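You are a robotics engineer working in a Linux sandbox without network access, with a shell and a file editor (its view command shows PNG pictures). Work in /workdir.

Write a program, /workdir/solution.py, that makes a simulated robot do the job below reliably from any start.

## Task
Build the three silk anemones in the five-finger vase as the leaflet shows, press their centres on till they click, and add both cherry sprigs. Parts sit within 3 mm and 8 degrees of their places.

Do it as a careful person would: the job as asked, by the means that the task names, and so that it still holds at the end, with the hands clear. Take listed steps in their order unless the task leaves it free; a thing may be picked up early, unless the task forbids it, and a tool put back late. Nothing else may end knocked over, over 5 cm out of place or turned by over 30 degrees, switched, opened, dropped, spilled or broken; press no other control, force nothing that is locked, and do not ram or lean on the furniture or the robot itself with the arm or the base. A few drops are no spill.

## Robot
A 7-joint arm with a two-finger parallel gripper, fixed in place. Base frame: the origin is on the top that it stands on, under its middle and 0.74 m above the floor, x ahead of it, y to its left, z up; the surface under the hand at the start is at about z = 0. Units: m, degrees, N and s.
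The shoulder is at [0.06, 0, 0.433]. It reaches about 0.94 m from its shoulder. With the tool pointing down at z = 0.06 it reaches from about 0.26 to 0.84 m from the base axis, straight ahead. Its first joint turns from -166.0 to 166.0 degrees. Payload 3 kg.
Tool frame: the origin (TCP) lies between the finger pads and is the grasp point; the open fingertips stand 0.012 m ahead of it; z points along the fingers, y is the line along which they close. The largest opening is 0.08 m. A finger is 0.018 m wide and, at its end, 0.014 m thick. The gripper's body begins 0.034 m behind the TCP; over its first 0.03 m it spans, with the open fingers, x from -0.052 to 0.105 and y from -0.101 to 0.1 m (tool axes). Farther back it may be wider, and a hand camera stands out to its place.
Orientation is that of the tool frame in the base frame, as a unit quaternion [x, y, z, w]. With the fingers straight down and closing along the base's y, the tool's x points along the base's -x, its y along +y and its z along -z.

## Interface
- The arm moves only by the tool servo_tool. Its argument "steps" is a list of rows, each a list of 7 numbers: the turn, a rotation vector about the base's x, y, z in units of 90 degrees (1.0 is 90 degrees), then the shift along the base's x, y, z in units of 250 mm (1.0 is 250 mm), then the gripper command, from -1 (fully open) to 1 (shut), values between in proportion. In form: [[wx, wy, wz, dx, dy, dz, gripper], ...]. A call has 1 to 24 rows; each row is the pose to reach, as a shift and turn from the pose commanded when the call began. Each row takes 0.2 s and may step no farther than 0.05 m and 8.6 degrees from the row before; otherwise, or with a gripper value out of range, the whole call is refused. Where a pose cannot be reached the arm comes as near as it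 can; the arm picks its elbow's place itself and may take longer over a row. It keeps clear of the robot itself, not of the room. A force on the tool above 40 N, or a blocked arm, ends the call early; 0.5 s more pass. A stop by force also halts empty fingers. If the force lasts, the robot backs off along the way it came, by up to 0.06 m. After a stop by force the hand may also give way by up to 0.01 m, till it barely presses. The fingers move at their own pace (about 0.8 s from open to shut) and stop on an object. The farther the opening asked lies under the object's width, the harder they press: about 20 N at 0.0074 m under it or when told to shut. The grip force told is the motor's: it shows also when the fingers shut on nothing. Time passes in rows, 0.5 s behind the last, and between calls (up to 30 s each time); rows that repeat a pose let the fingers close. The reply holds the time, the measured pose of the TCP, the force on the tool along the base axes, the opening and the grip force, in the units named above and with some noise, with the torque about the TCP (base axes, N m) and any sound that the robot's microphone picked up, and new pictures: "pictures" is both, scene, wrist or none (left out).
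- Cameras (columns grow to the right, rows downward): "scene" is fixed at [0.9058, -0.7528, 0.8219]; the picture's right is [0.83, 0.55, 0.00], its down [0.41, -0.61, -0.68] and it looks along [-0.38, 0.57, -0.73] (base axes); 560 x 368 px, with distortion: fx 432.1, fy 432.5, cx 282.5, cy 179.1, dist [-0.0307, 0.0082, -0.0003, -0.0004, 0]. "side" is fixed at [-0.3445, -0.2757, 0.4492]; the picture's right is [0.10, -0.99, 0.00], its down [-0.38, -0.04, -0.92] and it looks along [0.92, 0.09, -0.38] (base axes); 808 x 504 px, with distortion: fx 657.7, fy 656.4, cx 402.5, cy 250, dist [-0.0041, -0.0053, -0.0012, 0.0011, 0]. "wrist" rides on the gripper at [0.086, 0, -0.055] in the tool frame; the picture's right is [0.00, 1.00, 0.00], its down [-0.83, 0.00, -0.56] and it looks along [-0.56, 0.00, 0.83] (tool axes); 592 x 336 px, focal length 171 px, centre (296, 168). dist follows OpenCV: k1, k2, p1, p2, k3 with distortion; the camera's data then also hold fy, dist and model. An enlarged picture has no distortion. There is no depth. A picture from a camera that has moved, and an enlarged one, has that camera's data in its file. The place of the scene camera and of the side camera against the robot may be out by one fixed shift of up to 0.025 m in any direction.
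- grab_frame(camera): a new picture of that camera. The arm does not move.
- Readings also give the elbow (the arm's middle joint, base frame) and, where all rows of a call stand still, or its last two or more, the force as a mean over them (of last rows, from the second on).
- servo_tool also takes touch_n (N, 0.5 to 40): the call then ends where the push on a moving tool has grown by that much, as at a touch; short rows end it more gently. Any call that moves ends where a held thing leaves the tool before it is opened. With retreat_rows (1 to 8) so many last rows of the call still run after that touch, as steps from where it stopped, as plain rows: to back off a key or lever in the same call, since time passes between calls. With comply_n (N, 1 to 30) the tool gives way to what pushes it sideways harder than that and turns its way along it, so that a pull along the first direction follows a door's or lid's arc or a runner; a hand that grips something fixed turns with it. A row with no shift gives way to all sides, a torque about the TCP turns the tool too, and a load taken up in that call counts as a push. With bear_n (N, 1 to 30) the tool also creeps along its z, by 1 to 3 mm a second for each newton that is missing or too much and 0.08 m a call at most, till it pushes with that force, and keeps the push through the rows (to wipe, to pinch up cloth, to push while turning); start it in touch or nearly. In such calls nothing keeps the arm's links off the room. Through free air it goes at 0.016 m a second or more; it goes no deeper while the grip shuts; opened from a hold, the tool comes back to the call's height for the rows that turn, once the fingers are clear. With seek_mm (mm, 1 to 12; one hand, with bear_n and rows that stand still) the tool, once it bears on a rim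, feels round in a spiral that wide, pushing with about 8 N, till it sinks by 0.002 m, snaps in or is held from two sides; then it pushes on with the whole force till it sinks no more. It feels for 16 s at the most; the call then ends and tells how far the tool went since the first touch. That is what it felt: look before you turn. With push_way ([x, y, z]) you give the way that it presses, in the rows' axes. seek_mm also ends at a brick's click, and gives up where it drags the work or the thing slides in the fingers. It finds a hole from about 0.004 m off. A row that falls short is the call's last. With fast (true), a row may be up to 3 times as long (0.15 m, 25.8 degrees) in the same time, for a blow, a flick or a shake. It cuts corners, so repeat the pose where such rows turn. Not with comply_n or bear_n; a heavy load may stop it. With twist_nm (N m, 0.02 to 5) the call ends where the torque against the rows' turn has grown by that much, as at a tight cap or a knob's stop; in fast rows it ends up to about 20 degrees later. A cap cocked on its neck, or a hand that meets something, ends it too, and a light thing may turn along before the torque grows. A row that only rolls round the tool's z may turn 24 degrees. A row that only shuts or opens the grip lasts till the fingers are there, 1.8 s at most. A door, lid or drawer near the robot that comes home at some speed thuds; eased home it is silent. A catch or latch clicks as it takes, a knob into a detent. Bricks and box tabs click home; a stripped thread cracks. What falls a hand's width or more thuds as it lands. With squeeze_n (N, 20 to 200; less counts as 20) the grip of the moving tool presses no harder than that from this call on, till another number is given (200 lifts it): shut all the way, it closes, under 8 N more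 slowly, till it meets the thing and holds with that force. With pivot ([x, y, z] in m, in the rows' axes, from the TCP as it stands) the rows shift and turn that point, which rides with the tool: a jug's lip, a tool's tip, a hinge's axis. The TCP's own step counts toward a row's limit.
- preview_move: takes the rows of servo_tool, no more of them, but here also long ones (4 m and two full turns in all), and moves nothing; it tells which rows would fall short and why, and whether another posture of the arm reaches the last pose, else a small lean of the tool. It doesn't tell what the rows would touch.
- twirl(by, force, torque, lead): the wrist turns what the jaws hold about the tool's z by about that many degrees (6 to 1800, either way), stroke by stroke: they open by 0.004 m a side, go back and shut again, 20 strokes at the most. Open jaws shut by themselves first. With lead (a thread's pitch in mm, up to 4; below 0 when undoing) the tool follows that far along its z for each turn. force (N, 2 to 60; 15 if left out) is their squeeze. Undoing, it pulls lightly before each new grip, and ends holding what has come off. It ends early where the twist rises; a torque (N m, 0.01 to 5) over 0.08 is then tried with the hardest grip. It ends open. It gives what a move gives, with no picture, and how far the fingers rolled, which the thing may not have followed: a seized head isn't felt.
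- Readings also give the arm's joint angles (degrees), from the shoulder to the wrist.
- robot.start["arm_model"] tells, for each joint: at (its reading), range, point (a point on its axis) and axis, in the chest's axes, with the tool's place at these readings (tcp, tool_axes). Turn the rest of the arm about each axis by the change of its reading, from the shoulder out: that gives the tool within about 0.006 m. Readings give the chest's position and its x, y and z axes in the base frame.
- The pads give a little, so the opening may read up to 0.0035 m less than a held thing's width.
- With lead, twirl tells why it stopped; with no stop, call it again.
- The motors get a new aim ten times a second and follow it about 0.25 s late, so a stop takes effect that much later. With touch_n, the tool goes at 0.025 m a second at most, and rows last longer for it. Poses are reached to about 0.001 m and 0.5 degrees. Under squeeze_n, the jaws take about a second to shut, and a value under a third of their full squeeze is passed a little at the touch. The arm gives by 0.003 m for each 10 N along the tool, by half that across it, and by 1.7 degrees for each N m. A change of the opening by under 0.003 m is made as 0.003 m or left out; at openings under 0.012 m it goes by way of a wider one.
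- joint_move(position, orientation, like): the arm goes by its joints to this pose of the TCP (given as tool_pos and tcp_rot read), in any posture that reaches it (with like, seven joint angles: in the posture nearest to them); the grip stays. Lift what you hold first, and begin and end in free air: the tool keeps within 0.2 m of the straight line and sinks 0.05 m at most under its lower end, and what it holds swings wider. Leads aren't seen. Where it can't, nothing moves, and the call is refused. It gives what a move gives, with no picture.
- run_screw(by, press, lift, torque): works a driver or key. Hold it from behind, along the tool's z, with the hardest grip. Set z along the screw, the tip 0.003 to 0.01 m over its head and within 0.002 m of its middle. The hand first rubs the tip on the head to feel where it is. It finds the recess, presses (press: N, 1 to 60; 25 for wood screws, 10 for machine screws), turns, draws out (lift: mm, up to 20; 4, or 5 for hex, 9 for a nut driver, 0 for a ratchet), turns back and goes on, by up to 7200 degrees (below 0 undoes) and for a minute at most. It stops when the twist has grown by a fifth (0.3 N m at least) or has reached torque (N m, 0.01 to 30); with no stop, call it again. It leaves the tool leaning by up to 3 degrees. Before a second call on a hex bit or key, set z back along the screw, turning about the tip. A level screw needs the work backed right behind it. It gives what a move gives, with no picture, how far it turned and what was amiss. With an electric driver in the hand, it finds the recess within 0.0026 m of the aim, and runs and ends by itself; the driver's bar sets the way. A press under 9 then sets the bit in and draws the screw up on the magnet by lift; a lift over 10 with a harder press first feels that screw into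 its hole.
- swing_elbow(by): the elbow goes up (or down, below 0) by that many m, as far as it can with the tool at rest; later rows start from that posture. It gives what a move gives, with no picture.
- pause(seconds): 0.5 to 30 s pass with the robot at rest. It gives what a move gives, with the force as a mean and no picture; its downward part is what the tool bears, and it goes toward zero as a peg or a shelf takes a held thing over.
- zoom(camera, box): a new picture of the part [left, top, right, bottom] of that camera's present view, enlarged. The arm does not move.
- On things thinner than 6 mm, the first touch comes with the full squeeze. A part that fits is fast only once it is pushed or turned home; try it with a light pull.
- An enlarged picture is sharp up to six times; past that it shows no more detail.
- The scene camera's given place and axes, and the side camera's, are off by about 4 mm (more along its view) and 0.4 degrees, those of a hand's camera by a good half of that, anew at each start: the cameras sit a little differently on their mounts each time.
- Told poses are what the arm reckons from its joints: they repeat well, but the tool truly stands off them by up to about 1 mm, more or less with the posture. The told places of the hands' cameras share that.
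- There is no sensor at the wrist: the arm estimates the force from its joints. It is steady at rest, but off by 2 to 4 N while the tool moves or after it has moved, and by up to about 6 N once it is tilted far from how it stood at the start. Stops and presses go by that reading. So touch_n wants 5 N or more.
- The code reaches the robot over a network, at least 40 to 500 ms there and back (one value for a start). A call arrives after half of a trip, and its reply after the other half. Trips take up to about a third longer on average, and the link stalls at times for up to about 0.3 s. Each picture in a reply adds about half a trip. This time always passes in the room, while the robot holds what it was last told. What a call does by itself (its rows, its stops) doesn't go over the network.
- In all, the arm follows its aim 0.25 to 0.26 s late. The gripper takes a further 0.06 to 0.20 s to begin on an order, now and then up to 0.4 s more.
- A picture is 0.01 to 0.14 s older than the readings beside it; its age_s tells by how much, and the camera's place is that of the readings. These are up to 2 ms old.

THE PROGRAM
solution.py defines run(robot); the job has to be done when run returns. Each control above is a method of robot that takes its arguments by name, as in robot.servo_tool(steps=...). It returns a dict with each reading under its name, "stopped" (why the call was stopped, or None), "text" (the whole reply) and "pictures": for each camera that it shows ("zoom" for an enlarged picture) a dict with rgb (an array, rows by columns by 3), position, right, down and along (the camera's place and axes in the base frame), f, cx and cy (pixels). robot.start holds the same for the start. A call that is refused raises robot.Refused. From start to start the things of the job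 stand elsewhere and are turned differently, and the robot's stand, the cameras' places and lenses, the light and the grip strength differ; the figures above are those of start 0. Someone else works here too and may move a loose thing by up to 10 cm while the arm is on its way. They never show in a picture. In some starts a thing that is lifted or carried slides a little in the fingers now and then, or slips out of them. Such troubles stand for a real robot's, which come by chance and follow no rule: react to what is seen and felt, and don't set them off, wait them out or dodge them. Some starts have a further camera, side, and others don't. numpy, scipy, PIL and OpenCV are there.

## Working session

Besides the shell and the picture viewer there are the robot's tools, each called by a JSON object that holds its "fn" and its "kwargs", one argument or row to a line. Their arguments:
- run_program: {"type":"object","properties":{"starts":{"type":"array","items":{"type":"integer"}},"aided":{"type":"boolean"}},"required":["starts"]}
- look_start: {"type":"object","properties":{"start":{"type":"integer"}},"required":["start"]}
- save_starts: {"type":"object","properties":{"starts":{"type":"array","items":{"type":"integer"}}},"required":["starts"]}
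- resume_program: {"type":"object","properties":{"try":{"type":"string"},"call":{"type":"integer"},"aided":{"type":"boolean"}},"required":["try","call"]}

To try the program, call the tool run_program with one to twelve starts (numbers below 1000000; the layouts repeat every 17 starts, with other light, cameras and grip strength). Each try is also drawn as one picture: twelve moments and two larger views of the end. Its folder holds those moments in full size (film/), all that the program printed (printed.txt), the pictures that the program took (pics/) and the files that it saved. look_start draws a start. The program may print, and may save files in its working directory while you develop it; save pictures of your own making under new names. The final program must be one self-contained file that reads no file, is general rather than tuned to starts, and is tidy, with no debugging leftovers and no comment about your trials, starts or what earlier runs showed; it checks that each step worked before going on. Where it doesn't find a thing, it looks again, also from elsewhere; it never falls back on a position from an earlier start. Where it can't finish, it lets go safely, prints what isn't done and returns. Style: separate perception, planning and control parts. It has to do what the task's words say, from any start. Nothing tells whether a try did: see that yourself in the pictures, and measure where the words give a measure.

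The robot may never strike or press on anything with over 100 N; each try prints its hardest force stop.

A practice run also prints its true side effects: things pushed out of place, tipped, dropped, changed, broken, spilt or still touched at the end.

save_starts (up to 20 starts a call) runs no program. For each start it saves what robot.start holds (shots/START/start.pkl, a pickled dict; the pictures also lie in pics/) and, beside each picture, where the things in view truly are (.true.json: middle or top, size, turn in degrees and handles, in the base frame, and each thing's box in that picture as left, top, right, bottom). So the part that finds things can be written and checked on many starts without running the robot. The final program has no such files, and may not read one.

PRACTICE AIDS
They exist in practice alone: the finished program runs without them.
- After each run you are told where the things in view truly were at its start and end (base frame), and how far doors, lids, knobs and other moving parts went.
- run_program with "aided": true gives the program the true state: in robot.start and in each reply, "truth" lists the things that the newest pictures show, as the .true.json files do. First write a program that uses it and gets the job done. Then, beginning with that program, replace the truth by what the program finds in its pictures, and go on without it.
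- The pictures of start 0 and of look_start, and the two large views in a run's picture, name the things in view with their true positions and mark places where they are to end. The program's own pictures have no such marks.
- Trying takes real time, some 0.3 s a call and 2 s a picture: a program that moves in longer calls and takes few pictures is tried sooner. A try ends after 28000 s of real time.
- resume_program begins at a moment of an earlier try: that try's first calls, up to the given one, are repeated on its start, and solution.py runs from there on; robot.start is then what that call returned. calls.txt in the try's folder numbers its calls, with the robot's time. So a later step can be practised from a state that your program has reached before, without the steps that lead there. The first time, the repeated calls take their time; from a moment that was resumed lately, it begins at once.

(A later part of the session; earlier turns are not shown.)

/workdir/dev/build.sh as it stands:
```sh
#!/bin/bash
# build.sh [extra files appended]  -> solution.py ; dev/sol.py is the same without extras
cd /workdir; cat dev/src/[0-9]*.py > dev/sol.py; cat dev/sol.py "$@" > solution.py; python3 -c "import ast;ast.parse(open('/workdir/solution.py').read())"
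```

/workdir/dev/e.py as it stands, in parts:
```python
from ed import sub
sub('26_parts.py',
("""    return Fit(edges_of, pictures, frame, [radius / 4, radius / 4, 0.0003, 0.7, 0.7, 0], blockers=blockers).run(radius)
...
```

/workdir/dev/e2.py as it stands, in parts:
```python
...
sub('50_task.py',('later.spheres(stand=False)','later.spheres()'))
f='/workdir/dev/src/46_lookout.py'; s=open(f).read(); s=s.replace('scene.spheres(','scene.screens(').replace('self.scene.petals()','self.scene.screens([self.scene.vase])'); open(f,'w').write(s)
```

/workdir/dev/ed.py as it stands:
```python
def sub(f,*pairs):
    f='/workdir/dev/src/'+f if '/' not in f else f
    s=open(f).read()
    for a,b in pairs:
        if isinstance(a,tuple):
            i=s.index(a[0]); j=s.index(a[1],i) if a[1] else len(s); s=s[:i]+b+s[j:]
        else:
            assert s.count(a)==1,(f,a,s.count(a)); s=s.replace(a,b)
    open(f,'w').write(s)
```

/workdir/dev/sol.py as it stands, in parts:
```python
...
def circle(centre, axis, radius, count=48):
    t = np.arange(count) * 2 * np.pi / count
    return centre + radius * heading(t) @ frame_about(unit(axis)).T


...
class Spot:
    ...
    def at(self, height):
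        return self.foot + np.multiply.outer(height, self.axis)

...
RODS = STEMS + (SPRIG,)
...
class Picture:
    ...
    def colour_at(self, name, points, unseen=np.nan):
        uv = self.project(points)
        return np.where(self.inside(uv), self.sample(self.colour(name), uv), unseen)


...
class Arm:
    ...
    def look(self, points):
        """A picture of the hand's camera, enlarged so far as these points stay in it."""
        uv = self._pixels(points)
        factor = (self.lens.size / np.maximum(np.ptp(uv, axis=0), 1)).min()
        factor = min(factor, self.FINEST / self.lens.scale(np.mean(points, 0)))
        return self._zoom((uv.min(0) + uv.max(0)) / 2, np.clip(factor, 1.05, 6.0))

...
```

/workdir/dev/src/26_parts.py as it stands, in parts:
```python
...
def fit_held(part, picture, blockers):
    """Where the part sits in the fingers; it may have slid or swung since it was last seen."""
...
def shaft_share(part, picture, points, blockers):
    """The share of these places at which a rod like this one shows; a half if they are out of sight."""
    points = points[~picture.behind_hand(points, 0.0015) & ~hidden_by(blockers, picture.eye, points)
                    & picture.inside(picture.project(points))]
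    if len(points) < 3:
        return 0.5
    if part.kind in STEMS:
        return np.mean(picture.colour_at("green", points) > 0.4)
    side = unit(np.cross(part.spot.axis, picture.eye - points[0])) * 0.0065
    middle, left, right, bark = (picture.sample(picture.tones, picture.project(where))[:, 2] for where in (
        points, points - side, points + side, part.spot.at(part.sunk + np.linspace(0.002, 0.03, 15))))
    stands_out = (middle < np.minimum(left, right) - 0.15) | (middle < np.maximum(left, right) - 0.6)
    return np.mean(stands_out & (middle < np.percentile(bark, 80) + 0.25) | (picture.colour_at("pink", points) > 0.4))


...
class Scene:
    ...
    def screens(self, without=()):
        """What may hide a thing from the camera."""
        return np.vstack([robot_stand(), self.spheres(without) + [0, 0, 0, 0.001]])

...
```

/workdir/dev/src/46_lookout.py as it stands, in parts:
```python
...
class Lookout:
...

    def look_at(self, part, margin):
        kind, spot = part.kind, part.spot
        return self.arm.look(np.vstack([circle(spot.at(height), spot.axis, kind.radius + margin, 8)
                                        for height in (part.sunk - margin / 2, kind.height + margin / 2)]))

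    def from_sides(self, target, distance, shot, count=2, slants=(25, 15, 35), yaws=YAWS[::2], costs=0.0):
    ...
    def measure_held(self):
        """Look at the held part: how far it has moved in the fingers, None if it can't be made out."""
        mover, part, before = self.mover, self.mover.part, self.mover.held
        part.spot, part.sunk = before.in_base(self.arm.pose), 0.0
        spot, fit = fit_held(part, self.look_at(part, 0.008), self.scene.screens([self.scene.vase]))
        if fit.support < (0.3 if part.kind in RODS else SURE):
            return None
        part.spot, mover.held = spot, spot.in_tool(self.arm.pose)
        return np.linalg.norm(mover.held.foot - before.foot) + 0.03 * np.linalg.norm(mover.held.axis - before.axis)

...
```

```bash
cd /workdir/dev; python3 - <<'E'
from ed import sub
sub('46_lookout.py',
("""    def look_at(self, part, margin):
        kind, spot = part.kind, part.spot
        return self.arm.look(np.vstack([circle(spot.at(height), spot.axis, kind.radius + margin, 8)
                                        for height in (part.sunk - margin / 2, kind.height + margin / 2)]))
""","""    def look_at(self, part, margin, below=0.0):
        kind, spot = part.kind, part.spot
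        return self.arm.look(np.vstack([circle(spot.at(height), spot.axis, kind.radius + margin, 8)
                                        for height in (part.sunk - margin / 2 - below, kind.height + margin / 2)]))
"""),
("""        spot, fit = fit_held(part, self.look_at(part, 0.008), self.scene.screens([self.scene.vase]))
""","""        picture = self.look_at(part, 0.008, 0.025 if part.kind in RODS else 0.0)
        spot, fit = fit_held(part, picture, self.scene.screens([self.scene.vase]))
"""))
sub('26_parts.py',("""        return np.mean(picture.colour_at("green", points) > 0.4)""","""        return np.mean(picture.colour_at("olive", points) > 0.4)"""))
E
cd ..; cat dev/dbg.py; ls dev/*.py; dev/build.sh dev/dbg.py; python3 dev/rep.py 070_start174 | cut -c1-1500
```

```text
# ---------------- development hooks ----------------
import pickle as _pk, time as _t, traceback as _tb, re as _re, sys as _sys
np.set_printoptions(precision=2, suppress=True, linewidth=200)
_N = {'pic': 0, 'call': -1, 'job': None}
_LOG = open('log.txt', 'w')
def _log(*a): print(f"[{_N['call']}]", *a, file=_LOG, flush=True)
_zoom0 = Arm._zoom
def _zoom1(self, *a):
    p = _zoom0(self, *a); _N['pic'] += 1; _N['call'] += 1; p.n = _N['pic']
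    d = dict(p.data); d['rgb'] = cv2.imencode('.png', np.asarray(d['rgb']))[1]
    _pk.dump((d, p.tool.p, p.tool.R, p.opening, p.error, p.cast), open(f"p{p.n:03d}.pkl", 'wb'))
    return p
Arm._zoom = _zoom1
_read0 = Arm._read
def _read1(self, r):
    _read0(self, r); _N['call'] += 1; _N['truth'] = r.get('truth') or _N.get('truth')
    t = r['text']
    t = _re.sub('the force on the tool changed by as much.*', 'TOUCH', t)
    rest = [l for l in t.split('\n') if not _re.match(r'(stops so far|joints allow|mean force|clock|tool_pos|tcp_rot|contact_force|moment|grip_width|gripper_force|joint angles|elbow|chest)', l) and l.strip()]
    if rest and _N['call'] > 0: _log('   ~', ' | '.join(rest)[:260], 'F', self.force)
Arm._read = _read1
_run0 = Fit.run
def _run1(self, radius):
    _run0(self, radius)
    who = _sys._getframe(1).f_code.co_name + '<' + _sys._getframe(2).f_code.co_name
    x = self.x * self.spread
    _log('  fit', who, [getattr(p, 'n', 0) for p in self.pictures], 'sup %.2f vis %.2f' % (self.support, self.visible), x[:3] * 1e3, np.degrees(x[3:6]), *([np.round(self.supports, 2)] if len(self.pictures) > 1 else []), *((x[6:9] * 1e3, np.degrees(x[9:])) if self.spread[6:].any() else ()))
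    for p in self.pictures:
        im = p.rgb.copy()
        for e in self._edges(p):
            for u, v in p.project(e.points): cv2.circle(im, (int(u), int(v)), 0, (255, 0, 255) if e.rough else (255, 255, 0), -1)
        cv2.putText(im, f"{getattr(p, 'n', 0)} {who} {self.support:.2f}", (4, 328), 0, 0.5, (255, 255, 0), 1)
        cv2.imwrite(f"f{getattr(p, 'n', 0):03d}.png", im[:, :, ::-1])
    return self
Fit.run = _run1
def _wrap(name, before=None, after=None):
    cls = next((c for c in (Job, Lookout, Mover) if hasattr(c, name)), None)
    f = getattr(cls, name)
    def g(self, *a, **k):
        if before: _log(name, before(self, *a, **k))
        try: r = f(self, *a, **k)
        except Trouble as e:
            if not getattr(e, 'seen', 0): _log('!!', name, type(e).__name__, e); e.seen = 1
            raise
        out = after and after(self, r)
        if out: _log(*((out,) if out.startswith('!!') else (name, '->', out)))
        return r
    setattr(cls, name, g)
def _state(self, step):
    _pk.dump(_dump(self), open(f"state{_N['call']:04d}.pkl", 'wb'))
    return f"{step.tube} {step.kind.name} {step.colour} cpu {_t.process_time():.0f}"
def _dump(j):
    s = j.scene
    P = lambda p: (p.kind.name, p.colour, p.spot.foot, p.spot.axis, p.sunk)
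    return dict(table=vars(s.table), **{k: getattr(s, k) and (getattr(s, k).middle, getattr(s, k).yaw) for k in ('vase', 'rack', 'leaflet')},
                loose=[P(p) for p in s.loose], stacks=[[P(p) for p in st] for st in s.stacks], err=j.arm.camera_error, q=j.arm.q, cast=j.arm.cast)
_wrap('do_step', _state, lambda j, r: r and f"!! GAVE UP {r}")
_loose = lambda j, r: '; '.join(f"{p} {(p.spot.foot[:2]*1e3).round()}" + ('' if p.spot.axis[2] > 0.9 else f" ax {p.spot.axis.round(1)}") for p in j.scene.loose)
_wrap('survey', None, lambda j, r: _loose(j, r) + f" vase {j.scene.vase}")
_wrap('pick', lambda j, p, plan, *a: f"{p} {p.spot.foot*1e3} pitch {pitch_of(p.spot.in_tool(plan.work)):.0f} cost {plan.cost:.2f} q {np.degrees(plan.q).round()}", lambda j, r: j.mover.held and f"w {j.arm.opening*1e3:.1f} held {j.mover.held.foot*1e3} {j.mover.held.axis}")
_wrap('measure_held', None, lambda j, r: '!! held not seen' if r is None else ('!! slid ' if r > 0.004 else '') + f"{r*1e3:.1f} w {j.arm.opening*1e3:.1f} held {j.mover.held.foot*1e3} {j.mover.held.axis}")
_wrap('set_down', lambda j: f"!! {j.mover.part}")
for _n in ('place', 'press', 'travel', 'take', 'check_hold', 'bring', 'shift', 'overview'): _wrap(_n)
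for _n in ('measure_entry', 'still_holds', 'sees_home', 'insert', 'release', 'locate_vase', 'reach'): _wrap(_n, None, lambda j, r, n=_n: not r and f"!! {n} false")
_wrap('find', lambda j, k, c, near=None: f"!! {c} {k.name} {near}", lambda j, r: f"{r}"); _wrap('look_again', lambda j, **k: '!!', _loose)
_wrap('examine', lambda j, k, c, place: place * 1e3)
_runjob = run
class _Proxy:
    def __init__(s, r): s.r = r
    def __getattr__(s, n):
        f = getattr(s.r, n)
        if n in ('start', 'Refused'): return f
        def g(**k):
            try: out = f(**k)
            except s.r.Refused as e:
                _log('REFUSED', n, str(e)[:60], np.round(k.get('like', 0))); raise
            if n in ('grab_frame', 'preview_move'): _N['call'] += 1
            if n == 'servo_tool' and _N.get('last'):
                a, b = _N['last'], out
                de, dp = (np.linalg.norm(np.subtract(a[x], b[x])) for x in ('elbow', 'tool_pos'))
                if de > dp + 0.04: _log('   !! elbow swung', round(de, 3), round(dp, 3), np.round(a['joint angles']), np.round(b['joint angles']))
            if 'elbow' in out: _N['last'] = {x: out[x] for x in ('elbow', 'tool_pos', 'joint angles')}
            if n == 'joint_move':
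                d = np.array(out['joint angles']) - k['like']
                if np.abs(d[[1, 3, 5]]).max() > 8 or np.abs(d).max() > 30: _log('   posture off', np.round(k['like']), np.round(d))
            return out
        return g
def run(robot):
    try: _runjob(_Proxy(robot))
    except Exception: _log(_tb.format_exc()[-1500:]); print('EXC', _tb.format_exc()[-60:])
_ff = fit_fallen
def fit_fallen(kind, *a):
    f = _ff(kind, *a); _log("FALLEN", kind.name, f and (f.middle * 1000, f.spot.axis)); return f
dev/a.py
dev/ba1.py
dev/base.py
dev/carry.py
dev/cen.py
dev/data.py
dev/dbg.py
dev/drw.py
dev/dry.py
dev/e.py
dev/e1.py
dev/e2.py
dev/e3.py
dev/e4.py
dev/ed.py
dev/exp.py
dev/exp_drop.py
dev/exp_lay.py
dev/exp_w.py
dev/f.py
dev/fake.py
dev/fal.py
dev/fol.py
dev/geo.py
dev/held.py
dev/hold95.py
dev/hr.py
dev/hr2.py
dev/hrs.py
dev/hrt.py
dev/hrv.py
dev/hz.py
dev/kin.py
dev/lay.py
dev/lay2.py
dev/lint.py
dev/lysp.py
dev/mc.py
dev/mc3.py
dev/mc4.py
dev/meas.py
dev/mkres.py
dev/mont.py
dev/ortho.py
dev/pin.py
dev/rep.py
dev/res.py
dev/rods.py
dev/shim.py
dev/slides.py
dev/sol.py
dev/sp.py
dev/sp2.py
dev/sp3.py
dev/spr.py
dev/spr2.py
dev/st1.py
dev/st2.py
dev/stuck.py
dev/t.py
dev/t1.py
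dev/t2.py
dev/t3.py
dev/t_fal.py
dev/t_rod.py
dev/t_rod2.py
dev/t_rod3.py
dev/t_surv.py
dev/t_survey.py
dev/t_vase.py
dev/t_vase2.py
dev/t_vase3.py
dev/truth.py
dev/x1.py
dev/x2.py
070_start174  
  4 large ring blue: [278] elbow swung 0.086 0.045 [ -12. 93. 1. 41. 5. 6. -186.] [ -12. 78. 2. 64. 4. -2. -187.];
  4 centre dark: [492] ~ heard: thud | stopped: the held thing left the tool F [-1.3 -1.4 -0.7]; [493] ~ heard: thud, thud F [-1.4 -1.4 -0.8]; [493] check_hold Missing the centre isn't where it should be; [493] find dark centre [ 0.34 -0.09 0.12]; [502] FALLEN centre None; [509] FALLEN centre None; [509] look_again !!; [531] FALLEN centre None; [531] look_again !!; [553] FALLEN centre None; [559] FALLEN centre None; [567] FALLEN centre None;
  2 centre dark: [614] find dark centre None; [614] look_again !!; [634] FALLEN centre None; [641] FALLEN centre None; [649] FALLEN centre None; [649] look_again !!; [676] FALLEN centre None; [676] take Lost it isn't to be seen; [676] GAVE UP it isn't to be seen;
  low: at[27]0.22 at[27]0.23 at[27]0.22 at[27]0.23 at[27]0.21 at[27]0.16 at[27]0.15 at[27]0.22 at[27]0.24 <genexpr><pin[57]0.40 <genexpr><pin[78]0.40 <genexpr><pin[78]0.41
```

```bash
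cd /workdir; d=$(ls -d */070_start174 2>/dev/null || find . -maxdepth 3 -name '070_start174'); echo $d; ls $d | head -5; grep -n "" $d/calls.txt | sed -n 480,496p | cut -c1-420; awk -v a=478 -v b=496 -F'[][]' '$2>=a && $2<=b' $(find $d -name log.txt) | cut -c1-260
```

```text
runs/070_start174
calls.txt
f007.png
f008.png
f009.png
f010.png
480:480 706.4 s zoom
481:481 707.5 s servo_tool
482:482 709.5 s servo_tool
483:483 709.8 s zoom
484:484 711.2 s servo_tool
485:485 712.3 s servo_tool
486:486 713.5 s servo_tool
487:487 714.6 s servo_tool
488:488 716.1 s servo_tool
489:489 718.1 s servo_tool
490:490 721.8 s joint_move
491:491 723.0 s joint_move
492:492 724.4 s joint_move
493:493 725.8 s servo_tool
494:494 730.3 s joint_move
495:495 730.6 s zoom
496:496 732.8 s joint_move
[480]   fit fit_part<fit_at [103] sup 0.78 vis 1.10 [-0.84 -0.48  0.01] [0. 0. 0.]
[483]   fit fit_part<fit_at [104] sup 0.59 vis 1.07 [ 0.05 -0.22 -0.25] [0. 0. 0.]
[489] pick -> w 15.4 held [ 8.25  0.8  22.59] [-0.34  0.   -0.94]
[492]    ~ heard: thud | stopped: the held thing left the tool; the commanded pose is now the measured one F [-1.3 -1.4 -0.7]
[493]    ~ heard: thud, thud F [-1.4 -1.4 -0.8]
[493] !! check_hold Missing the centre isn't where it should be
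[493] find !! dark centre [ 0.34 -0.09  0.12]
```

```bash
cd /workdir; sed -n '/^class CarryPlanner/,$p' dev/src/30_kinematics.py
```

```text
class CarryPlanner(PathPlanner):
    """A way on which a load comes to little harm if it drops: low, over free table and in short, slow hops."""

    HOP = 0.04

    def _places(self, q):
        tool = self.kin.forward(q)
        return tool.p + tool.R @ self.load.held.foot

    def _lengths(self, nodes):
        places = self._places(np.linspace(nodes[:, None], nodes, 7))
        runs = np.linalg.norm(np.diff(places, axis=0), axis=-1)
        return super()._lengths(nodes) + 60 * np.sum(runs * self.space.hazard((places[1:] + places[:-1]) / 2), 0)

    def _sheltered(self):
        """Postures beside the straight way, most of them nearer to the table's middle."""
        table, ends, found = self.space.table, self._places(self.ends), []
        low, high = np.sort(ends[:, 2])
        for share in (0.0, 0.25, 0.5, 0.75, 1.0):
            q, place = (pair[0] + share * (pair[1] - pair[0]) for pair in (self.ends, ends))
            R, inward = self.kin.forward(q).R, -np.sign(table.local(place)[1]) * table.across
            for aside, height in product((-0.07, 0.0, 0.08, 0.16), (low, (low + high) / 2, high + 0.01, high + 0.1)):
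                target = place * [1, 1, 0] + inward * aside + UP * height
                found += self._nearest(Pose(target - R @ self.load.held.foot, R), q)
        return found

    def _way(self, trail):
        way = super()._way(trail)
        if way is None or np.linalg.norm(np.subtract(*self._places(self.ends))) < 2 * self.HOP:
            return way
        way, random = self._shortest(way[1:-1] + self._sheltered()) or way, np.random.default_rng(0)
        for _ in range(4):
            q = np.concatenate([np.linspace(a, b, 10) for a, b in zip(way, way[1:])])
            hazard = self.space.hazard(self._places(q))
            if hazard.max() < hazard[[0, -1]].max() + 0.15:
                break
            beside = q[random.choice(len(q), 80, p=hazard / hazard.sum())] + random.normal(0, 0.12, (80, 7))
            way = self._shortest(way[1:-1] + list(np.clip(beside, *self.limits))) or way
        return way

    def _hops(self, a, b):
        run = np.linalg.norm(np.diff(self._places(np.linspace(a, b, 9)), axis=0), axis=1).sum()
        q = np.linspace(a, b, int(run / self.HOP) + 2)
        return [hop for a, b in zip(q, q[1:]) for hop in PathPlanner._hops(self, a, b)]


def find_way(space, opening, load, start, goal, trail):
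    for margin in (0.022, 0.008):
        way = (CarryPlanner if load else PathPlanner)(space, opening, load, start, goal, margin).plan(trail)
        if way:
            return way
    return None
```

{"fn": "run_program", "kwargs": {
  "starts": [169,172,181,182,183,184,185,186,187,188,189,190],
  "aided": true
}}

```text
start 169: the program ran to its end; ended at 1011 s after 695 calls; force stops 0; side effects: none; picture: runs/073_start169/film.png
truly, at the start (base frame, m): five-finger vase middle [0.485, 0.23, 0.04], turned -128.0 degrees; short flower stem middle [0.178, 0.106, 0.065], turned 41.0 degrees; calyx middle [0.291, 0.369, 0.005], turned 99.0 degrees; large petal ring middle [0.753, 0.411, 0.009], turned 48.0 degrees; small petal ring middle [0.685, 0.273, 0.008], turned -66.0 degrees; long flower stem middle [0.278, 0.193, 0.083], turned 41.0 degrees; calyx middle [0.314, 0.052, 0.005], turned -118.0 degrees; large petal ring middle [0.365, 0.296, 0.009], turned 8.0 degrees; small petal ring middle [0.612, 0.16, 0.008], turned 47.0 degrees; short flower stem middle [0.211, 0.135, 0.065], turned 41.0 degrees; calyx middle [0.308, -0.072, 0.005], turned 52.0 degrees; large petal ring middle [0.613, 0.505, 0.009], turned 91.0 degrees; small petal ring middle [0.58, 0.382, 0.008], turned -7.0 degrees; cherry blossom sprig middle [0.311, 0.222, 0.063], turned 41.0 degrees; cherry blossom sprig middle [0.244, 0.164, 0.063], turned 41.0 degrees; flower centre middle [0.475, 0.099, 0.01], turned -149.0 degrees
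truly, at the end (base frame, m): five-finger vase middle [0.485, 0.23, 0.04], turned -128.0 degrees; short flower stem middle [0.543, 0.302, 0.106], turned 29.0 degrees; calyx middle [0.421, 0.149, 0.142], turned 120.0 degrees; large petal ring middle [0.419, 0.146, 0.156], turned -60.0 degrees; small petal ring middle [0.418, 0.145, 0.158], turned -27.0 degrees; long flower stem middle [0.485, 0.23, 0.126], turned 12.0 degrees; calyx middle [0.549, 0.311, 0.142], turned -100.0 degrees; large petal ring middle [0.486, 0.23, 0.196], turned -73.0 degrees; small petal ring middle [0.486, 0.23, 0.199], turned 68.0 degrees; short flower stem middle [0.428, 0.157, 0.106], turned 42.0 degrees; calyx middle [0.485, 0.23, 0.182], turned 94.0 degrees; large petal ring middle [0.552, 0.314, 0.155], turned 36.0 degrees; small petal ring middle [0.552, 0.315, 0.159], turned -107.0 degrees; cherry blossom sprig middle [0.457, 0.194, 0.105], turned 49.0 degrees; cherry blossom sprig middle [0.514, 0.266, 0.105], turned -128.0 degrees; flower centre middle [0.485, 0.23, 0.206], turned -85.0 degrees
Done: three anemones and two sprigs stand in the vase.

start 172: the program ran to its end; ended at 998 s after 686 calls; force stops 0; side effects: none; picture: runs/073_start172/film.png
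truly, at the start (base frame, m): five-finger vase middle [0.394, -0.279, 0.04], turned -91.0 degrees; short flower stem middle [0.103, -0.203, 0.065], turned -3.0 degrees; calyx middle [0.229, -0.283, 0.005], turned 49.0 degrees; large petal ring middle [0.532, -0.12, 0.009], turned -122.0 degrees; small petal ring middle [0.597, -0.25, 0.008], turned 172.0 degrees; long flower stem middle [0.235, -0.21, 0.083], turned -3.0 degrees; calyx middle [0.13, -0.344, 0.005], turned -156.0 degrees; large petal ring middle [0.726, -0.169, 0.009], turned -130.0 degrees; small petal ring middle [0.732, -0.269, 0.008], turned -138.0 degrees; short flower stem middle [0.147, -0.205, 0.065], turned -3.0 degrees; calyx middle [0.185, -0.002, 0.005], turned 78.0 degrees; large petal ring middle [0.407, -0.093, 0.009], turned 93.0 degrees; small petal ring middle [0.515, -0.341, 0.008], turned 140.0 degrees; cherry blossom sprig middle [0.279, -0.212, 0.063], turned -3.0 degrees; cherry blossom sprig middle [0.191, -0.208, 0.063], turned -3.0 degrees; flower centre middle [0.49, -0.239, 0.01], turned -149.0 degrees
truly, at the end (base frame, m): five-finger vase middle [0.394, -0.279, 0.04], turned -91.0 degrees; short flower stem middle [0.396, -0.186, 0.106], turned 14.0 degrees; calyx middle [0.394, -0.279, 0.182], turned 48.0 degrees; large petal ring middle [0.392, -0.386, 0.156], turned -172.0 degrees; small petal ring middle [0.393, -0.387, 0.158], turned 62.0 degrees; long flower stem middle [0.394, -0.279, 0.126], turned -3.0 degrees; calyx middle [0.396, -0.175, 0.142], turned -156.0 degrees; large petal ring middle [0.394, -0.279, 0.196], turned -144.0 degrees; small petal ring middle [0.394, -0.279, 0.199], turned -129.0 degrees; short flower stem middle [0.392, -0.371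, 0.106], turned 17.0 degrees; calyx middle [0.392, -0.382, 0.142], turned 179.0 degrees; large petal ring middle [0.396, -0.172, 0.156], turned -85.0 degrees; small petal ring middle [0.396, -0.171, 0.158], turned 110.0 degrees; cherry blossom sprig middle [0.393, -0.325, 0.106], turned -105.0 degrees; cherry blossom sprig middle [0.395, -0.233, 0.105], turned 118.0 degrees; flower centre middle [0.394, -0.279, 0.206], turned -169.0 degrees
Done: three anemones and two sprigs stand in the vase.

start 181: the program ran to its end; ended at 828 s after 627 calls; force stops 0; side effects: none; picture: runs/073_start181/film.png
truly, at the start (base frame, m): five-finger vase middle [0.374, -0.292, 0.04], turned 168.0 degrees; short flower stem middle [0.153, -0.191, 0.065], turned 0.0 degrees; calyx middle [0.095, -0.279, 0.005], turned -75.0 degrees; large petal ring middle [0.753, -0.262, 0.009], turned 31.0 degrees; small petal ring middle [0.776, -0.405, 0.008], turned -158.0 degrees; long flower stem middle [0.285, -0.192, 0.083], turned 0.0 degrees; calyx middle [0.205, -0.257, 0.005], turned -62.0 degrees; large petal ring middle [0.641, -0.284, 0.009], turned 137.0 degrees; small petal ring middle [0.515, -0.404, 0.008], turned 149.0 degrees; short flower stem middle [0.197, -0.191, 0.065], turned 0.0 degrees; calyx middle [0.169, -0.386, 0.005], turned -54.0 degrees; large petal ring middle [0.521, -0.098, 0.009], turned 62.0 degrees; small petal ring middle [0.624, -0.191, 0.008], turned -138.0 degrees; cherry blossom sprig middle [0.329, -0.192, 0.063], turned 0.0 degrees; cherry blossom sprig middle [0.241, -0.192, 0.063], turned 0.0 degrees; flower centre middle [0.149, -0.269, 0.01], turned 140.0 degrees
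truly, at the end (base frame, m): five-finger vase middle [0.374, -0.292, 0.04], turned 168.0 degrees; short flower stem middle [0.284, -0.273, 0.106], turned 2.0 degrees; calyx middle [0.273, -0.271, 0.142], turned -111.0 degrees; large petal ring middle [0.479, -0.315, 0.155], turned 22.0 degrees; small petal ring middle [0.48, -0.315, 0.158], turned -146.0 degrees; long flower stem middle [0.374, -0.292, 0.126], turned -23.0 degrees; calyx middle [0.374, -0.292, 0.182], turned -12.0 degrees; large petal ring middle [0.374, -0.292, 0.196], turned 97.0 degrees; small petal ring middle [0.374, -0.293, 0.199], turned -163.0 degrees; short flower stem middle [0.464, -0.312, 0.106], turned -34.0 degrees; calyx middle [0.475, -0.314, 0.142], turned -36.0 degrees; large petal ring middle [0.269, -0.269, 0.156], turned -128.0 degrees; small petal ring middle [0.269, -0.269, 0.158], turned 35.0 degrees; cherry blossom sprig middle [0.419, -0.302, 0.105], turned 24.0 degrees; cherry blossom sprig middle [0.329, -0.283, 0.105], turned 48.0 degrees; flower centre middle [0.267, -0.269, 0.165], turned -164.0 degrees
Done: three anemones and two sprigs stand in the vase.

start 182: the program ran to its end; ended at 1299 s after 785 calls; force stops 0; side effects: none; picture: runs/073_start182/film.png
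truly, at the start (base frame, m): five-finger vase middle [0.394, -0.004, 0.04], turned -79.0 degrees; short flower stem middle [0.066, -0.169, 0.065], turned -6.0 degrees; calyx middle [0.233, -0.265, 0.005], turned 31.0 degrees; large petal ring middle [0.76, -0.308, 0.009], turned -168.0 degrees; small petal ring middle [0.532, -0.364, 0.008], turned -27.0 degrees; long flower stem middle [0.197, -0.183, 0.083], turned -6.0 degrees; calyx middle [0.3, -0.049, 0.005], turned 120.0 degrees; large petal ring middle [0.605, -0.223, 0.009], turned -90.0 degrees; small petal ring middle [0.859, -0.165, 0.008], turned 72.0 degrees; short flower stem middle [0.11, -0.174, 0.065], turned -6.0 degrees; calyx middle [0.428, -0.216, 0.005], turned 77.0 degrees; large petal ring middle [0.702, -0.198, 0.009], turned 120.0 degrees; small petal ring middle [0.607, -0.298, 0.008], turned -11.0 degrees; cherry blossom sprig middle [0.241, -0.187, 0.063], turned -6.0 degrees; cherry blossom sprig middle [0.153, -0.178, 0.063], turned -6.0 degrees; flower centre middle [0.343, -0.338, 0.01], turned -145.0 degrees
truly, at the end (base frame, m): five-finger vase middle [0.393, -0.004, 0.04], turned -80.0 degrees; short flower stem middle [0.41, -0.095, 0.106], turned 81.0 degrees; calyx middle [0.412, -0.106, 0.142], turned 16.0 degrees; large petal ring middle [0.413, -0.11, 0.156], turned 162.0 degrees; small petal ring middle [0.413, -0.11, 0.159], turned -29.0 degrees; long flower stem middle [0.393, -0.003, 0.126], turned 40.0 degrees; calyx middle [0.393, -0.001, 0.182], turned 172.0 degrees; large petal ring middle [0.393, 0.0, 0.196], turned -66.0 degrees; small petal ring middle [0.393, -0.001, 0.199], turned 3.0 degrees; short flower stem middle [0.376, 0.087, 0.106], turned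 10.0 degrees; calyx middle [0.374, 0.098, 0.142], turned 109.0 degrees; large petal ring middle [0.373, 0.102, 0.155], turned 179.0 degrees; small petal ring middle [0.373, 0.103, 0.158], turned 67.0 degrees; cherry blossom sprig middle [0.402, -0.05, 0.105], turned -18.0 degrees; cherry blossom sprig middle [0.385, 0.041, 0.105], turned 132.0 degrees; flower centre middle [0.413, -0.112, 0.165], turned -139.0 degrees
Done: three anemones and two sprigs stand in the vase.

start 183: the program ran to its end; ended at 1156 s after 812 calls; force stops 2, the hardest at 40 N; side effects: none; picture: runs/073_start183/film.png
truly, at the start (base frame, m): five-finger vase middle [0.36, -0.176, 0.04], turned 97.0 degrees; short flower stem middle [0.042, -0.283, 0.065], turned 14.0 degrees; calyx middle [0.361, -0.374, 0.005], turned -121.0 degrees; large petal ring middle [0.667, -0.127, 0.009], turned 27.0 degrees; small petal ring middle [0.502, -0.379, 0.008], turned 118.0 degrees; long flower stem middle [0.17, -0.252, 0.083], turned 14.0 degrees; calyx middle [0.174, -0.364, 0.005], turned 1.0 degrees; large petal ring middle [0.663, -0.351, 0.009], turned 67.0 degrees; small petal ring middle [0.863, -0.17, 0.008], turned -2.0 degrees; short flower stem middle [0.084, -0.273, 0.065], turned 14.0 degrees; calyx middle [0.11, -0.426, 0.005], turned -16.0 degrees; large petal ring middle [0.554, -0.275, 0.009], turned 66.0 degrees; small petal ring middle [0.77, -0.321, 0.008], turned -69.0 degrees; cherry blossom sprig middle [0.213, -0.241, 0.063], turned 14.0 degrees; cherry blossom sprig middle [0.127, -0.262, 0.063], turned 14.0 degrees; flower centre middle [0.192, -0.076, 0.01], turned 106.0 degrees
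truly, at the end (base frame, m): five-finger vase middle [0.305, -0.121, 0.04], turned 96.0 degrees; short flower stem middle [0.316, -0.212, 0.106], turned 139.0 degrees; calyx middle [0.305, -0.12, 0.182], turned -87.0 degrees; large petal ring middle [0.318, -0.227, 0.156], turned 55.0 degrees; small petal ring middle [0.318, -0.228, 0.158], turned 77.0 degrees; long flower stem middle [0.305, -0.121, 0.126], turned 107.0 degrees; calyx middle [0.293, -0.018, 0.142], turned 55.0 degrees; large petal ring middle [0.305, -0.12, 0.196], turned 76.0 degrees; small petal ring middle [0.306, -0.121, 0.199], turned 177.0 degrees; short flower stem middle [0.295, -0.029, 0.106], turned 147.0 degrees; calyx middle [0.317, -0.224, 0.142], turned 1.0 degrees; large petal ring middle [0.293, -0.014, 0.156], turned 119.0 degrees; small petal ring middle [0.293, -0.014, 0.159], turned 123.0 degrees; cherry blossom sprig middle [0.3, -0.075, 0.105], turned -173.0 degrees; cherry blossom sprig middle [0.311, -0.167, 0.105], turned 42.0 degrees; flower centre middle [0.192, -0.076, 0.01], turned 106.0 degrees
Not done: the centre for tube 3: it is out of the hand's reach.

start 184: the program ran to its end; ended at 721 s after 534 calls; force stops 0; side effects: none; picture: runs/073_start184/film.png
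truly, at the start (base frame, m): five-finger vase middle [0.393, -0.195, 0.04], turned -180.0 degrees; short flower stem middle [0.064, -0.153, 0.065], turned -6.0 degrees; calyx middle [-0.019, -0.188, 0.005], turned 17.0 degrees; large petal ring middle [0.403, -0.397, 0.009], turned -15.0 degrees; small petal ring middle [0.716, -0.273, 0.008], turned -37.0 degrees; long flower stem middle [0.195, -0.167, 0.083], turned -6.0 degrees; calyx middle [0.394, -0.096, 0.005], turned 112.0 degrees; large petal ring middle [0.831, -0.208, 0.009], turned 25.0 degrees; small petal ring middle [0.556, -0.246, 0.008], turned -12.0 degrees; short flower stem middle [0.108, -0.157, 0.065], turned -6.0 degrees; calyx middle [0.271, -0.408, 0.005], turned 153.0 degrees; large petal ring middle [0.559, -0.361, 0.009], turned 108.0 degrees; small petal ring middle [0.748, -0.403, 0.008], turned -32.0 degrees; cherry blossom sprig middle [0.239, -0.171, 0.063], turned -6.0 degrees; cherry blossom sprig middle [0.152, -0.162, 0.063], turned -6.0 degrees; flower centre middle [0.188, -0.034, 0.01], turned 127.0 degrees
truly, at the end (base frame, m): five-finger vase middle [0.447, -0.186, 0.04], turned -179.0 degrees; short flower stem middle [0.354, -0.188, 0.106], turned 79.0 degrees; calyx middle [-0.019, -0.188, 0.005], turned 17.0 degrees; large petal ring middle [0.339, -0.189, 0.156], turned -4.0 degrees; small petal ring middle [0.338, -0.189, 0.158], turned -8.0 degrees; long flower stem middle [0.447, -0.186, 0.126], turned -5.0 degrees; calyx middle [0.55, -0.184, 0.142], turned -131.0 degrees; large petal ring middle [0.831, -0.208, 0.009], turned 25.0 degrees; small petal ring middle [0.556, -0.246, 0.008], turned -12.0 degrees; short flower stem middle [0.539, -0.184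, 0.106], turned -21.0 degrees; calyx middle [0.343, -0.189, 0.142], turned -164.0 degrees; large petal ring middle [0.554, -0.183, 0.156], turned -177.0 degrees; small petal ring middle [0.555, -0.184, 0.158], turned 59.0 degrees; cherry blossom sprig middle [0.492, -0.185, 0.106], turned -106.0 degrees; cherry blossom sprig middle [0.4, -0.187, 0.105], turned 62.0 degrees; flower centre middle [0.188, -0.034, 0.01], turned 127.0 degrees
Not done: the calyx for tube 3: it is out of the hand's reach.
Not done: the white large ring for tube 3: the part under it is lacking.
Not done: the white small ring for tube 3: the part under it is lacking.
Not done: the centre for tube 3: the part under it is lacking.

start 185: the program ran to its end; ended at 725 s after 635 calls; force stops 0; side effects: none; picture: runs/073_start185/film.png
truly, at the start (base frame, m): five-finger vase middle [0.518, -0.197, 0.04], turned 92.0 degrees; short flower stem middle [0.202, -0.087, 0.065], turned -2.0 degrees; calyx middle [0.204, -0.268, 0.005], turned -54.0 degrees; large petal ring middle [0.804, -0.042, 0.009], turned 76.0 degrees; small petal ring middle [0.784, -0.194, 0.008], turned -163.0 degrees; long flower stem middle [0.334, -0.091, 0.083], turned -2.0 degrees; calyx middle [0.17, -0.323, 0.005], turned 99.0 degrees; large petal ring middle [0.701, -0.308, 0.009], turned -153.0 degrees; small petal ring middle [0.613, -0.296, 0.008], turned 94.0 degrees; short flower stem middle [0.246, -0.088, 0.065], turned -2.0 degrees; calyx middle [0.449, -0.021, 0.005], turned -33.0 degrees; large petal ring middle [0.64, -0.103, 0.009], turned -134.0 degrees; small petal ring middle [0.83, -0.128, 0.008], turned 2.0 degrees; cherry blossom sprig middle [0.378, -0.092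, 0.063], turned -2.0 degrees; cherry blossom sprig middle [0.29, -0.089, 0.063], turned -2.0 degrees; flower centre middle [0.343, -0.23, 0.01], turned 26.0 degrees
truly, at the end (base frame, m): five-finger vase middle [0.518, -0.197, 0.04], turned 92.0 degrees; short flower stem middle [0.514, -0.105, 0.106], turned -12.0 degrees; calyx middle [0.518, -0.198, 0.182], turned -42.0 degrees; large petal ring middle [0.522, -0.305, 0.156], turned 35.0 degrees; small petal ring middle [0.522, -0.305, 0.158], turned 159.0 degrees; long flower stem middle [0.518, -0.197, 0.126], turned -44.0 degrees; calyx middle [0.513, -0.094, 0.142], turned -173.0 degrees; large petal ring middle [0.518, -0.198, 0.196], turned -154.0 degrees; small petal ring middle [0.517, -0.198, 0.199], turned 94.0 degrees; short flower stem middle [0.521, -0.29, 0.106], turned -11.0 degrees; calyx middle [0.522, -0.301, 0.142], turned -89.0 degrees; large petal ring middle [0.513, -0.09, 0.156], turned -164.0 degrees; small petal ring middle [0.513, -0.089, 0.158], turned 81.0 degrees; cherry blossom sprig middle [0.519, -0.243, 0.105], turned -115.0 degrees; cherry blossom sprig middle [0.516, -0.151, 0.106], turned 83.0 degrees; flower centre middle [0.522, -0.307, 0.165], turned 16.0 degrees
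Done: three anemones and two sprigs stand in the vase.

start 186: the program ran to its end; ended at 882 s after 669 calls; force stops 0; side effects: none; picture: runs/073_start186/film.png
truly, at the start (base frame, m): five-finger vase middle [0.485, 0.23, 0.04], turned -128.0 degrees; short flower stem middle [0.178, 0.106, 0.065], turned 41.0 degrees; calyx middle [0.291, 0.369, 0.005], turned 99.0 degrees; large petal ring middle [0.752, 0.411, 0.009], turned 48.0 degrees; small petal ring middle [0.684, 0.273, 0.008], turned -66.0 degrees; long flower stem middle [0.277, 0.193, 0.083], turned 41.0 degrees; calyx middle [0.314, 0.052, 0.005], turned -118.0 degrees; large petal ring middle [0.365, 0.296, 0.009], turned 8.0 degrees; small petal ring middle [0.612, 0.161, 0.008], turned 47.0 degrees; short flower stem middle [0.211, 0.135, 0.065], turned 41.0 degrees; calyx middle [0.308, -0.071, 0.005], turned 52.0 degrees; large petal ring middle [0.613, 0.506, 0.009], turned 91.0 degrees; small petal ring middle [0.58, 0.382, 0.008], turned -7.0 degrees; cherry blossom sprig middle [0.311, 0.222, 0.063], turned 41.0 degrees; cherry blossom sprig middle [0.244, 0.164, 0.063], turned 41.0 degrees; flower centre middle [0.475, 0.099, 0.01], turned -149.0 degrees
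truly, at the end (base frame, m): five-finger vase middle [0.485, 0.23, 0.04], turned -128.0 degrees; short flower stem middle [0.543, 0.303, 0.106], turned 27.0 degrees; calyx middle [0.421, 0.149, 0.142], turned 132.0 degrees; large petal ring middle [0.419, 0.146, 0.156], turned -70.0 degrees; small petal ring middle [0.419, 0.146, 0.159], turned -54.0 degrees; long flower stem middle [0.485, 0.23, 0.126], turned -12.0 degrees; calyx middle [0.55, 0.312, 0.142], turned -119.0 degrees; large petal ring middle [0.486, 0.23, 0.196], turned 7.0 degrees; small petal ring middle [0.485, 0.23, 0.199], turned 68.0 degrees; short flower stem middle [0.428, 0.158, 0.106], turned 42.0 degrees; calyx middle [0.485, 0.23, 0.182], turned 84.0 degrees; large petal ring middle [0.552, 0.314, 0.155], turned 50.0 degrees; small petal ring middle [0.552, 0.316, 0.158], turned -66.0 degrees; cherry blossom sprig middle [0.457, 0.194, 0.105], turned 50.0 degrees; cherry blossom sprig middle [0.514, 0.266, 0.105], turned 21.0 degrees; flower centre middle [0.485, 0.23, 0.206], turned -88.0 degrees
Done: three anemones and two sprigs stand in the vase.

start 187: the program ran to its end; ended at 994 s after 650 calls; force stops 0; side effects: none; picture: runs/073_start187/film.png
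truly, at the start (base frame, m): five-finger vase middle [0.414, -0.09, 0.04], turned 113.0 degrees; short flower stem middle [0.116, -0.239, 0.065], turned -5.0 degrees; calyx middle [0.28, -0.115, 0.005], turned -140.0 degrees; large petal ring middle [0.663, -0.183, 0.009], turned -86.0 degrees; small petal ring middle [0.807, -0.299, 0.008], turned -158.0 degrees; long flower stem middle [0.247, -0.25, 0.083], turned -5.0 degrees; calyx middle [0.473, -0.255, 0.005], turned -57.0 degrees; large petal ring middle [0.787, -0.162, 0.009], turned 142.0 degrees; small petal ring middle [0.585, -0.229, 0.008], turned 93.0 degrees; short flower stem middle [0.16, -0.243, 0.065], turned -5.0 degrees; calyx middle [0.35, -0.257, 0.005], turned 139.0 degrees; large petal ring middle [0.692, -0.358, 0.009], turned 139.0 degrees; small petal ring middle [0.496, -0.336, 0.008], turned 37.0 degrees; cherry blossom sprig middle [0.291, -0.254, 0.063], turned -5.0 degrees; cherry blossom sprig middle [0.203, -0.247, 0.063], turned -5.0 degrees; flower centre middle [0.53, -0.238, 0.01], turned 74.0 degrees
truly, at the end (base frame, m): five-finger vase middle [0.414, -0.091, 0.04], turned 113.0 degrees; short flower stem middle [0.378, -0.005, 0.106], turned 52.0 degrees; calyx middle [0.454, -0.187, 0.142], turned -132.0 degrees; large petal ring middle [0.456, -0.19, 0.155], turned -119.0 degrees; small petal ring middle [0.456, -0.191, 0.158], turned -175.0 degrees; long flower stem middle [0.413, -0.089, 0.126], turned -9.0 degrees; calyx middle [0.374, 0.006, 0.142], turned -55.0 degrees; large petal ring middle [0.413, -0.087, 0.196], turned 131.0 degrees; small petal ring middle [0.413, -0.088, 0.199], turned 91.0 degrees; short flower stem middle [0.45, -0.176, 0.106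], turned -6.0 degrees; calyx middle [0.413, -0.088, 0.182], turned 101.0 degrees; large petal ring middle [0.372, 0.009, 0.155], turned 151.0 degrees; small petal ring middle [0.372, 0.009, 0.158], turned 108.0 degrees; cherry blossom sprig middle [0.432, -0.133, 0.105], turned -95.0 degrees; cherry blossom sprig middle [0.396, -0.048, 0.105], turned 143.0 degrees; flower centre middle [0.413, -0.087, 0.206], turned 75.0 degrees
Done: three anemones and two sprigs stand in the vase.

start 188: the program ran to its end; ended at 813 s after 695 calls; force stops 0; side effects: none; picture: runs/073_start188/film.png
truly, at the start (base frame, m): five-finger vase middle [0.527, -0.178, 0.04], turned 122.0 degrees; short flower stem middle [0.84, -0.119, 0.065], turned 180.0 degrees; calyx middle [0.826, -0.023, 0.005], turned 94.0 degrees; large petal ring middle [0.206, -0.119, 0.009], turned 138.0 degrees; small petal ring middle [0.374, 0.048, 0.008], turned 127.0 degrees; long flower stem middle [0.708, -0.119, 0.083], turned 180.0 degrees; calyx middle [0.82, -0.178, 0.005], turned 41.0 degrees; large petal ring middle [0.197, 0.006, 0.009], turned -102.0 degrees; small petal ring middle [0.552, 0.063, 0.008], turned -147.0 degrees; short flower stem middle [0.796, -0.119, 0.065], turned 180.0 degrees; calyx middle [0.562, -0.024, 0.005], turned -31.0 degrees; large petal ring middle [0.327, -0.071, 0.009], turned -178.0 degrees; small petal ring middle [0.291, 0.007, 0.008], turned -23.0 degrees; cherry blossom sprig middle [0.664, -0.119, 0.063], turned 180.0 degrees; cherry blossom sprig middle [0.752, -0.119, 0.063], turned 180.0 degrees; flower centre middle [0.783, 0.047, 0.01], turned -27.0 degrees
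truly, at the end (base frame, m): five-finger vase middle [0.527, -0.178, 0.04], turned 122.0 degrees; short flower stem middle [0.478, -0.099, 0.106], turned -89.0 degrees; calyx middle [0.472, -0.089, 0.142], turned 101.0 degrees; large petal ring middle [0.584, -0.27, 0.155], turned -134.0 degrees; small petal ring middle [0.584, -0.271, 0.158], turned 74.0 degrees; long flower stem middle [0.527, -0.178, 0.126], turned 131.0 degrees; calyx middle [0.527, -0.178, 0.182], turned -41.0 degrees; large petal ring middle [0.528, -0.178, 0.196], turned -176.0 degrees; small petal ring middle [0.527, -0.178, 0.199], turned -176.0 degrees; short flower stem middle [0.576, -0.257, 0.106], turned 122.0 degrees; calyx middle [0.582, -0.267, 0.142], turned -53.0 degrees; large petal ring middle [0.47, -0.086, 0.155], turned 129.0 degrees; small petal ring middle [0.469, -0.086, 0.158], turned -106.0 degrees; cherry blossom sprig middle [0.552, -0.217, 0.105], turned -90.0 degrees; cherry blossom sprig middle [0.502, -0.139, 0.105], turned -28.0 degrees; flower centre middle [0.469, -0.084, 0.165], turned -36.0 degrees
Done: three anemones and two sprigs stand in the vase.

start 189: the program ran to its end; ended at 961 s after 665 calls; force stops 0; side effects: none; picture: runs/073_start189/film.png
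truly, at the start (base frame, m): five-finger vase middle [0.394, -0.279, 0.04], turned -91.0 degrees; short flower stem middle [0.103, -0.203, 0.065], turned -3.0 degrees; calyx middle [0.229, -0.283, 0.005], turned 49.0 degrees; large petal ring middle [0.532, -0.119, 0.009], turned -122.0 degrees; small petal ring middle [0.597, -0.25, 0.008], turned 172.0 degrees; long flower stem middle [0.235, -0.21, 0.083], turned -3.0 degrees; calyx middle [0.13, -0.344, 0.005], turned -156.0 degrees; large petal ring middle [0.726, -0.169, 0.009], turned -130.0 degrees; small petal ring middle [0.732, -0.269, 0.008], turned -138.0 degrees; short flower stem middle [0.147, -0.205, 0.065], turned -3.0 degrees; calyx middle [0.185, -0.001, 0.005], turned 78.0 degrees; large petal ring middle [0.407, -0.093, 0.009], turned 93.0 degrees; small petal ring middle [0.515, -0.341, 0.008], turned 140.0 degrees; cherry blossom sprig middle [0.279, -0.212, 0.063], turned -3.0 degrees; cherry blossom sprig middle [0.191, -0.208, 0.063], turned -3.0 degrees; flower centre middle [0.49, -0.239, 0.01], turned -149.0 degrees
truly, at the end (base frame, m): five-finger vase middle [0.394, -0.279, 0.04], turned -91.0 degrees; short flower stem middle [0.396, -0.186, 0.106], turned 34.0 degrees; calyx middle [0.396, -0.175, 0.142], turned 56.0 degrees; large petal ring middle [0.392, -0.386, 0.156], turned -172.0 degrees; small petal ring middle [0.392, -0.387, 0.158], turned 144.0 degrees; long flower stem middle [0.394, -0.279, 0.126], turned 8.0 degrees; calyx middle [0.392, -0.382, 0.142], turned -147.0 degrees; large petal ring middle [0.394, -0.279, 0.196], turned -160.0 degrees; small petal ring middle [0.394, -0.279, 0.199], turned -170.0 degrees; short flower stem middle [0.392, -0.371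, 0.106], turned -13.0 degrees; large petal ring middle [0.397, -0.171, 0.156], turned -60.0 degrees; small petal ring middle [0.396, -0.17, 0.158], turned 101.0 degrees; cherry blossom sprig middle [0.393, -0.325, 0.105], turned -34.0 degrees; cherry blossom sprig middle [0.395, -0.233, 0.105], turned 125.0 degrees; flower centre middle [0.394, -0.279, 0.206], turned -169.0 degrees; flower centre middle [0.392, -0.388, 0.165], turned 154.0 degrees
Done: three anemones and two sprigs stand in the vase.

start 190: the program ran to its end; ended at 896 s after 667 calls; force stops 0; side effects: none; picture: runs/073_start190/film.png
truly, at the start (base frame, m): five-finger vase middle [0.451, -0.011, 0.04], turned 95.0 degrees; short flower stem middle [0.177, -0.204, 0.065], turned 20.0 degrees; calyx middle [0.298, -0.323, 0.005], turned -109.0 degrees; large petal ring middle [0.776, -0.167, 0.009], turned -113.0 degrees; small petal ring middle [0.55, -0.08, 0.008], turned 34.0 degrees; long flower stem middle [0.301, -0.159, 0.083], turned 20.0 degrees; calyx middle [0.349, -0.073, 0.005], turned 171.0 degrees; large petal ring middle [0.551, -0.211, 0.009], turned -157.0 degrees; small petal ring middle [0.424, -0.167, 0.008], turned 7.0 degrees; short flower stem middle [0.218, -0.189, 0.065], turned 20.0 degrees; calyx middle [0.207, -0.267, 0.005], turned -12.0 degrees; large petal ring middle [0.387, -0.312, 0.009], turned -149.0 degrees; small petal ring middle [0.637, -0.308, 0.008], turned -49.0 degrees; cherry blossom sprig middle [0.342, -0.144, 0.063], turned 20.0 degrees; cherry blossom sprig middle [0.259, -0.174, 0.063], turned 20.0 degrees; flower centre middle [0.326, 0.001, 0.01], turned -124.0 degrees
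truly, at the end (base frame, m): five-finger vase middle [0.451, -0.011, 0.04], turned 95.0 degrees; short flower stem middle [0.442, 0.082, 0.106], turned 35.0 degrees; calyx middle [0.461, -0.114, 0.142], turned -89.0 degrees; large petal ring middle [0.461, -0.119, 0.155], turned -129.0 degrees; small petal ring middle [0.461, -0.119, 0.158], turned 42.0 degrees; long flower stem middle [0.451, -0.011, 0.126], turned 34.0 degrees; calyx middle [0.452, -0.011, 0.182], turned 141.0 degrees; large petal ring middle [0.451, -0.011, 0.196], turned -77.0 degrees; small petal ring middle [0.451, -0.011, 0.199], turned 68.0 degrees; short flower stem middle [0.46, -0.103, 0.106], turned 5.0 degrees; calyx middle [0.441, 0.093, 0.142], turned 57.0 degrees; large petal ring middle [0.441, 0.097, 0.155], turned -59.0 degrees; small petal ring middle [0.441, 0.098, 0.158], turned 20.0 degrees; cherry blossom sprig middle [0.455, -0.056, 0.106], turned -11.0 degrees; cherry blossom sprig middle [0.447, 0.036, 0.105], turned 126.0 degrees; flower centre middle [0.451, -0.011, 0.206], turned -104.0 degrees
Done: three anemones and two sprigs stand in the vase.
```

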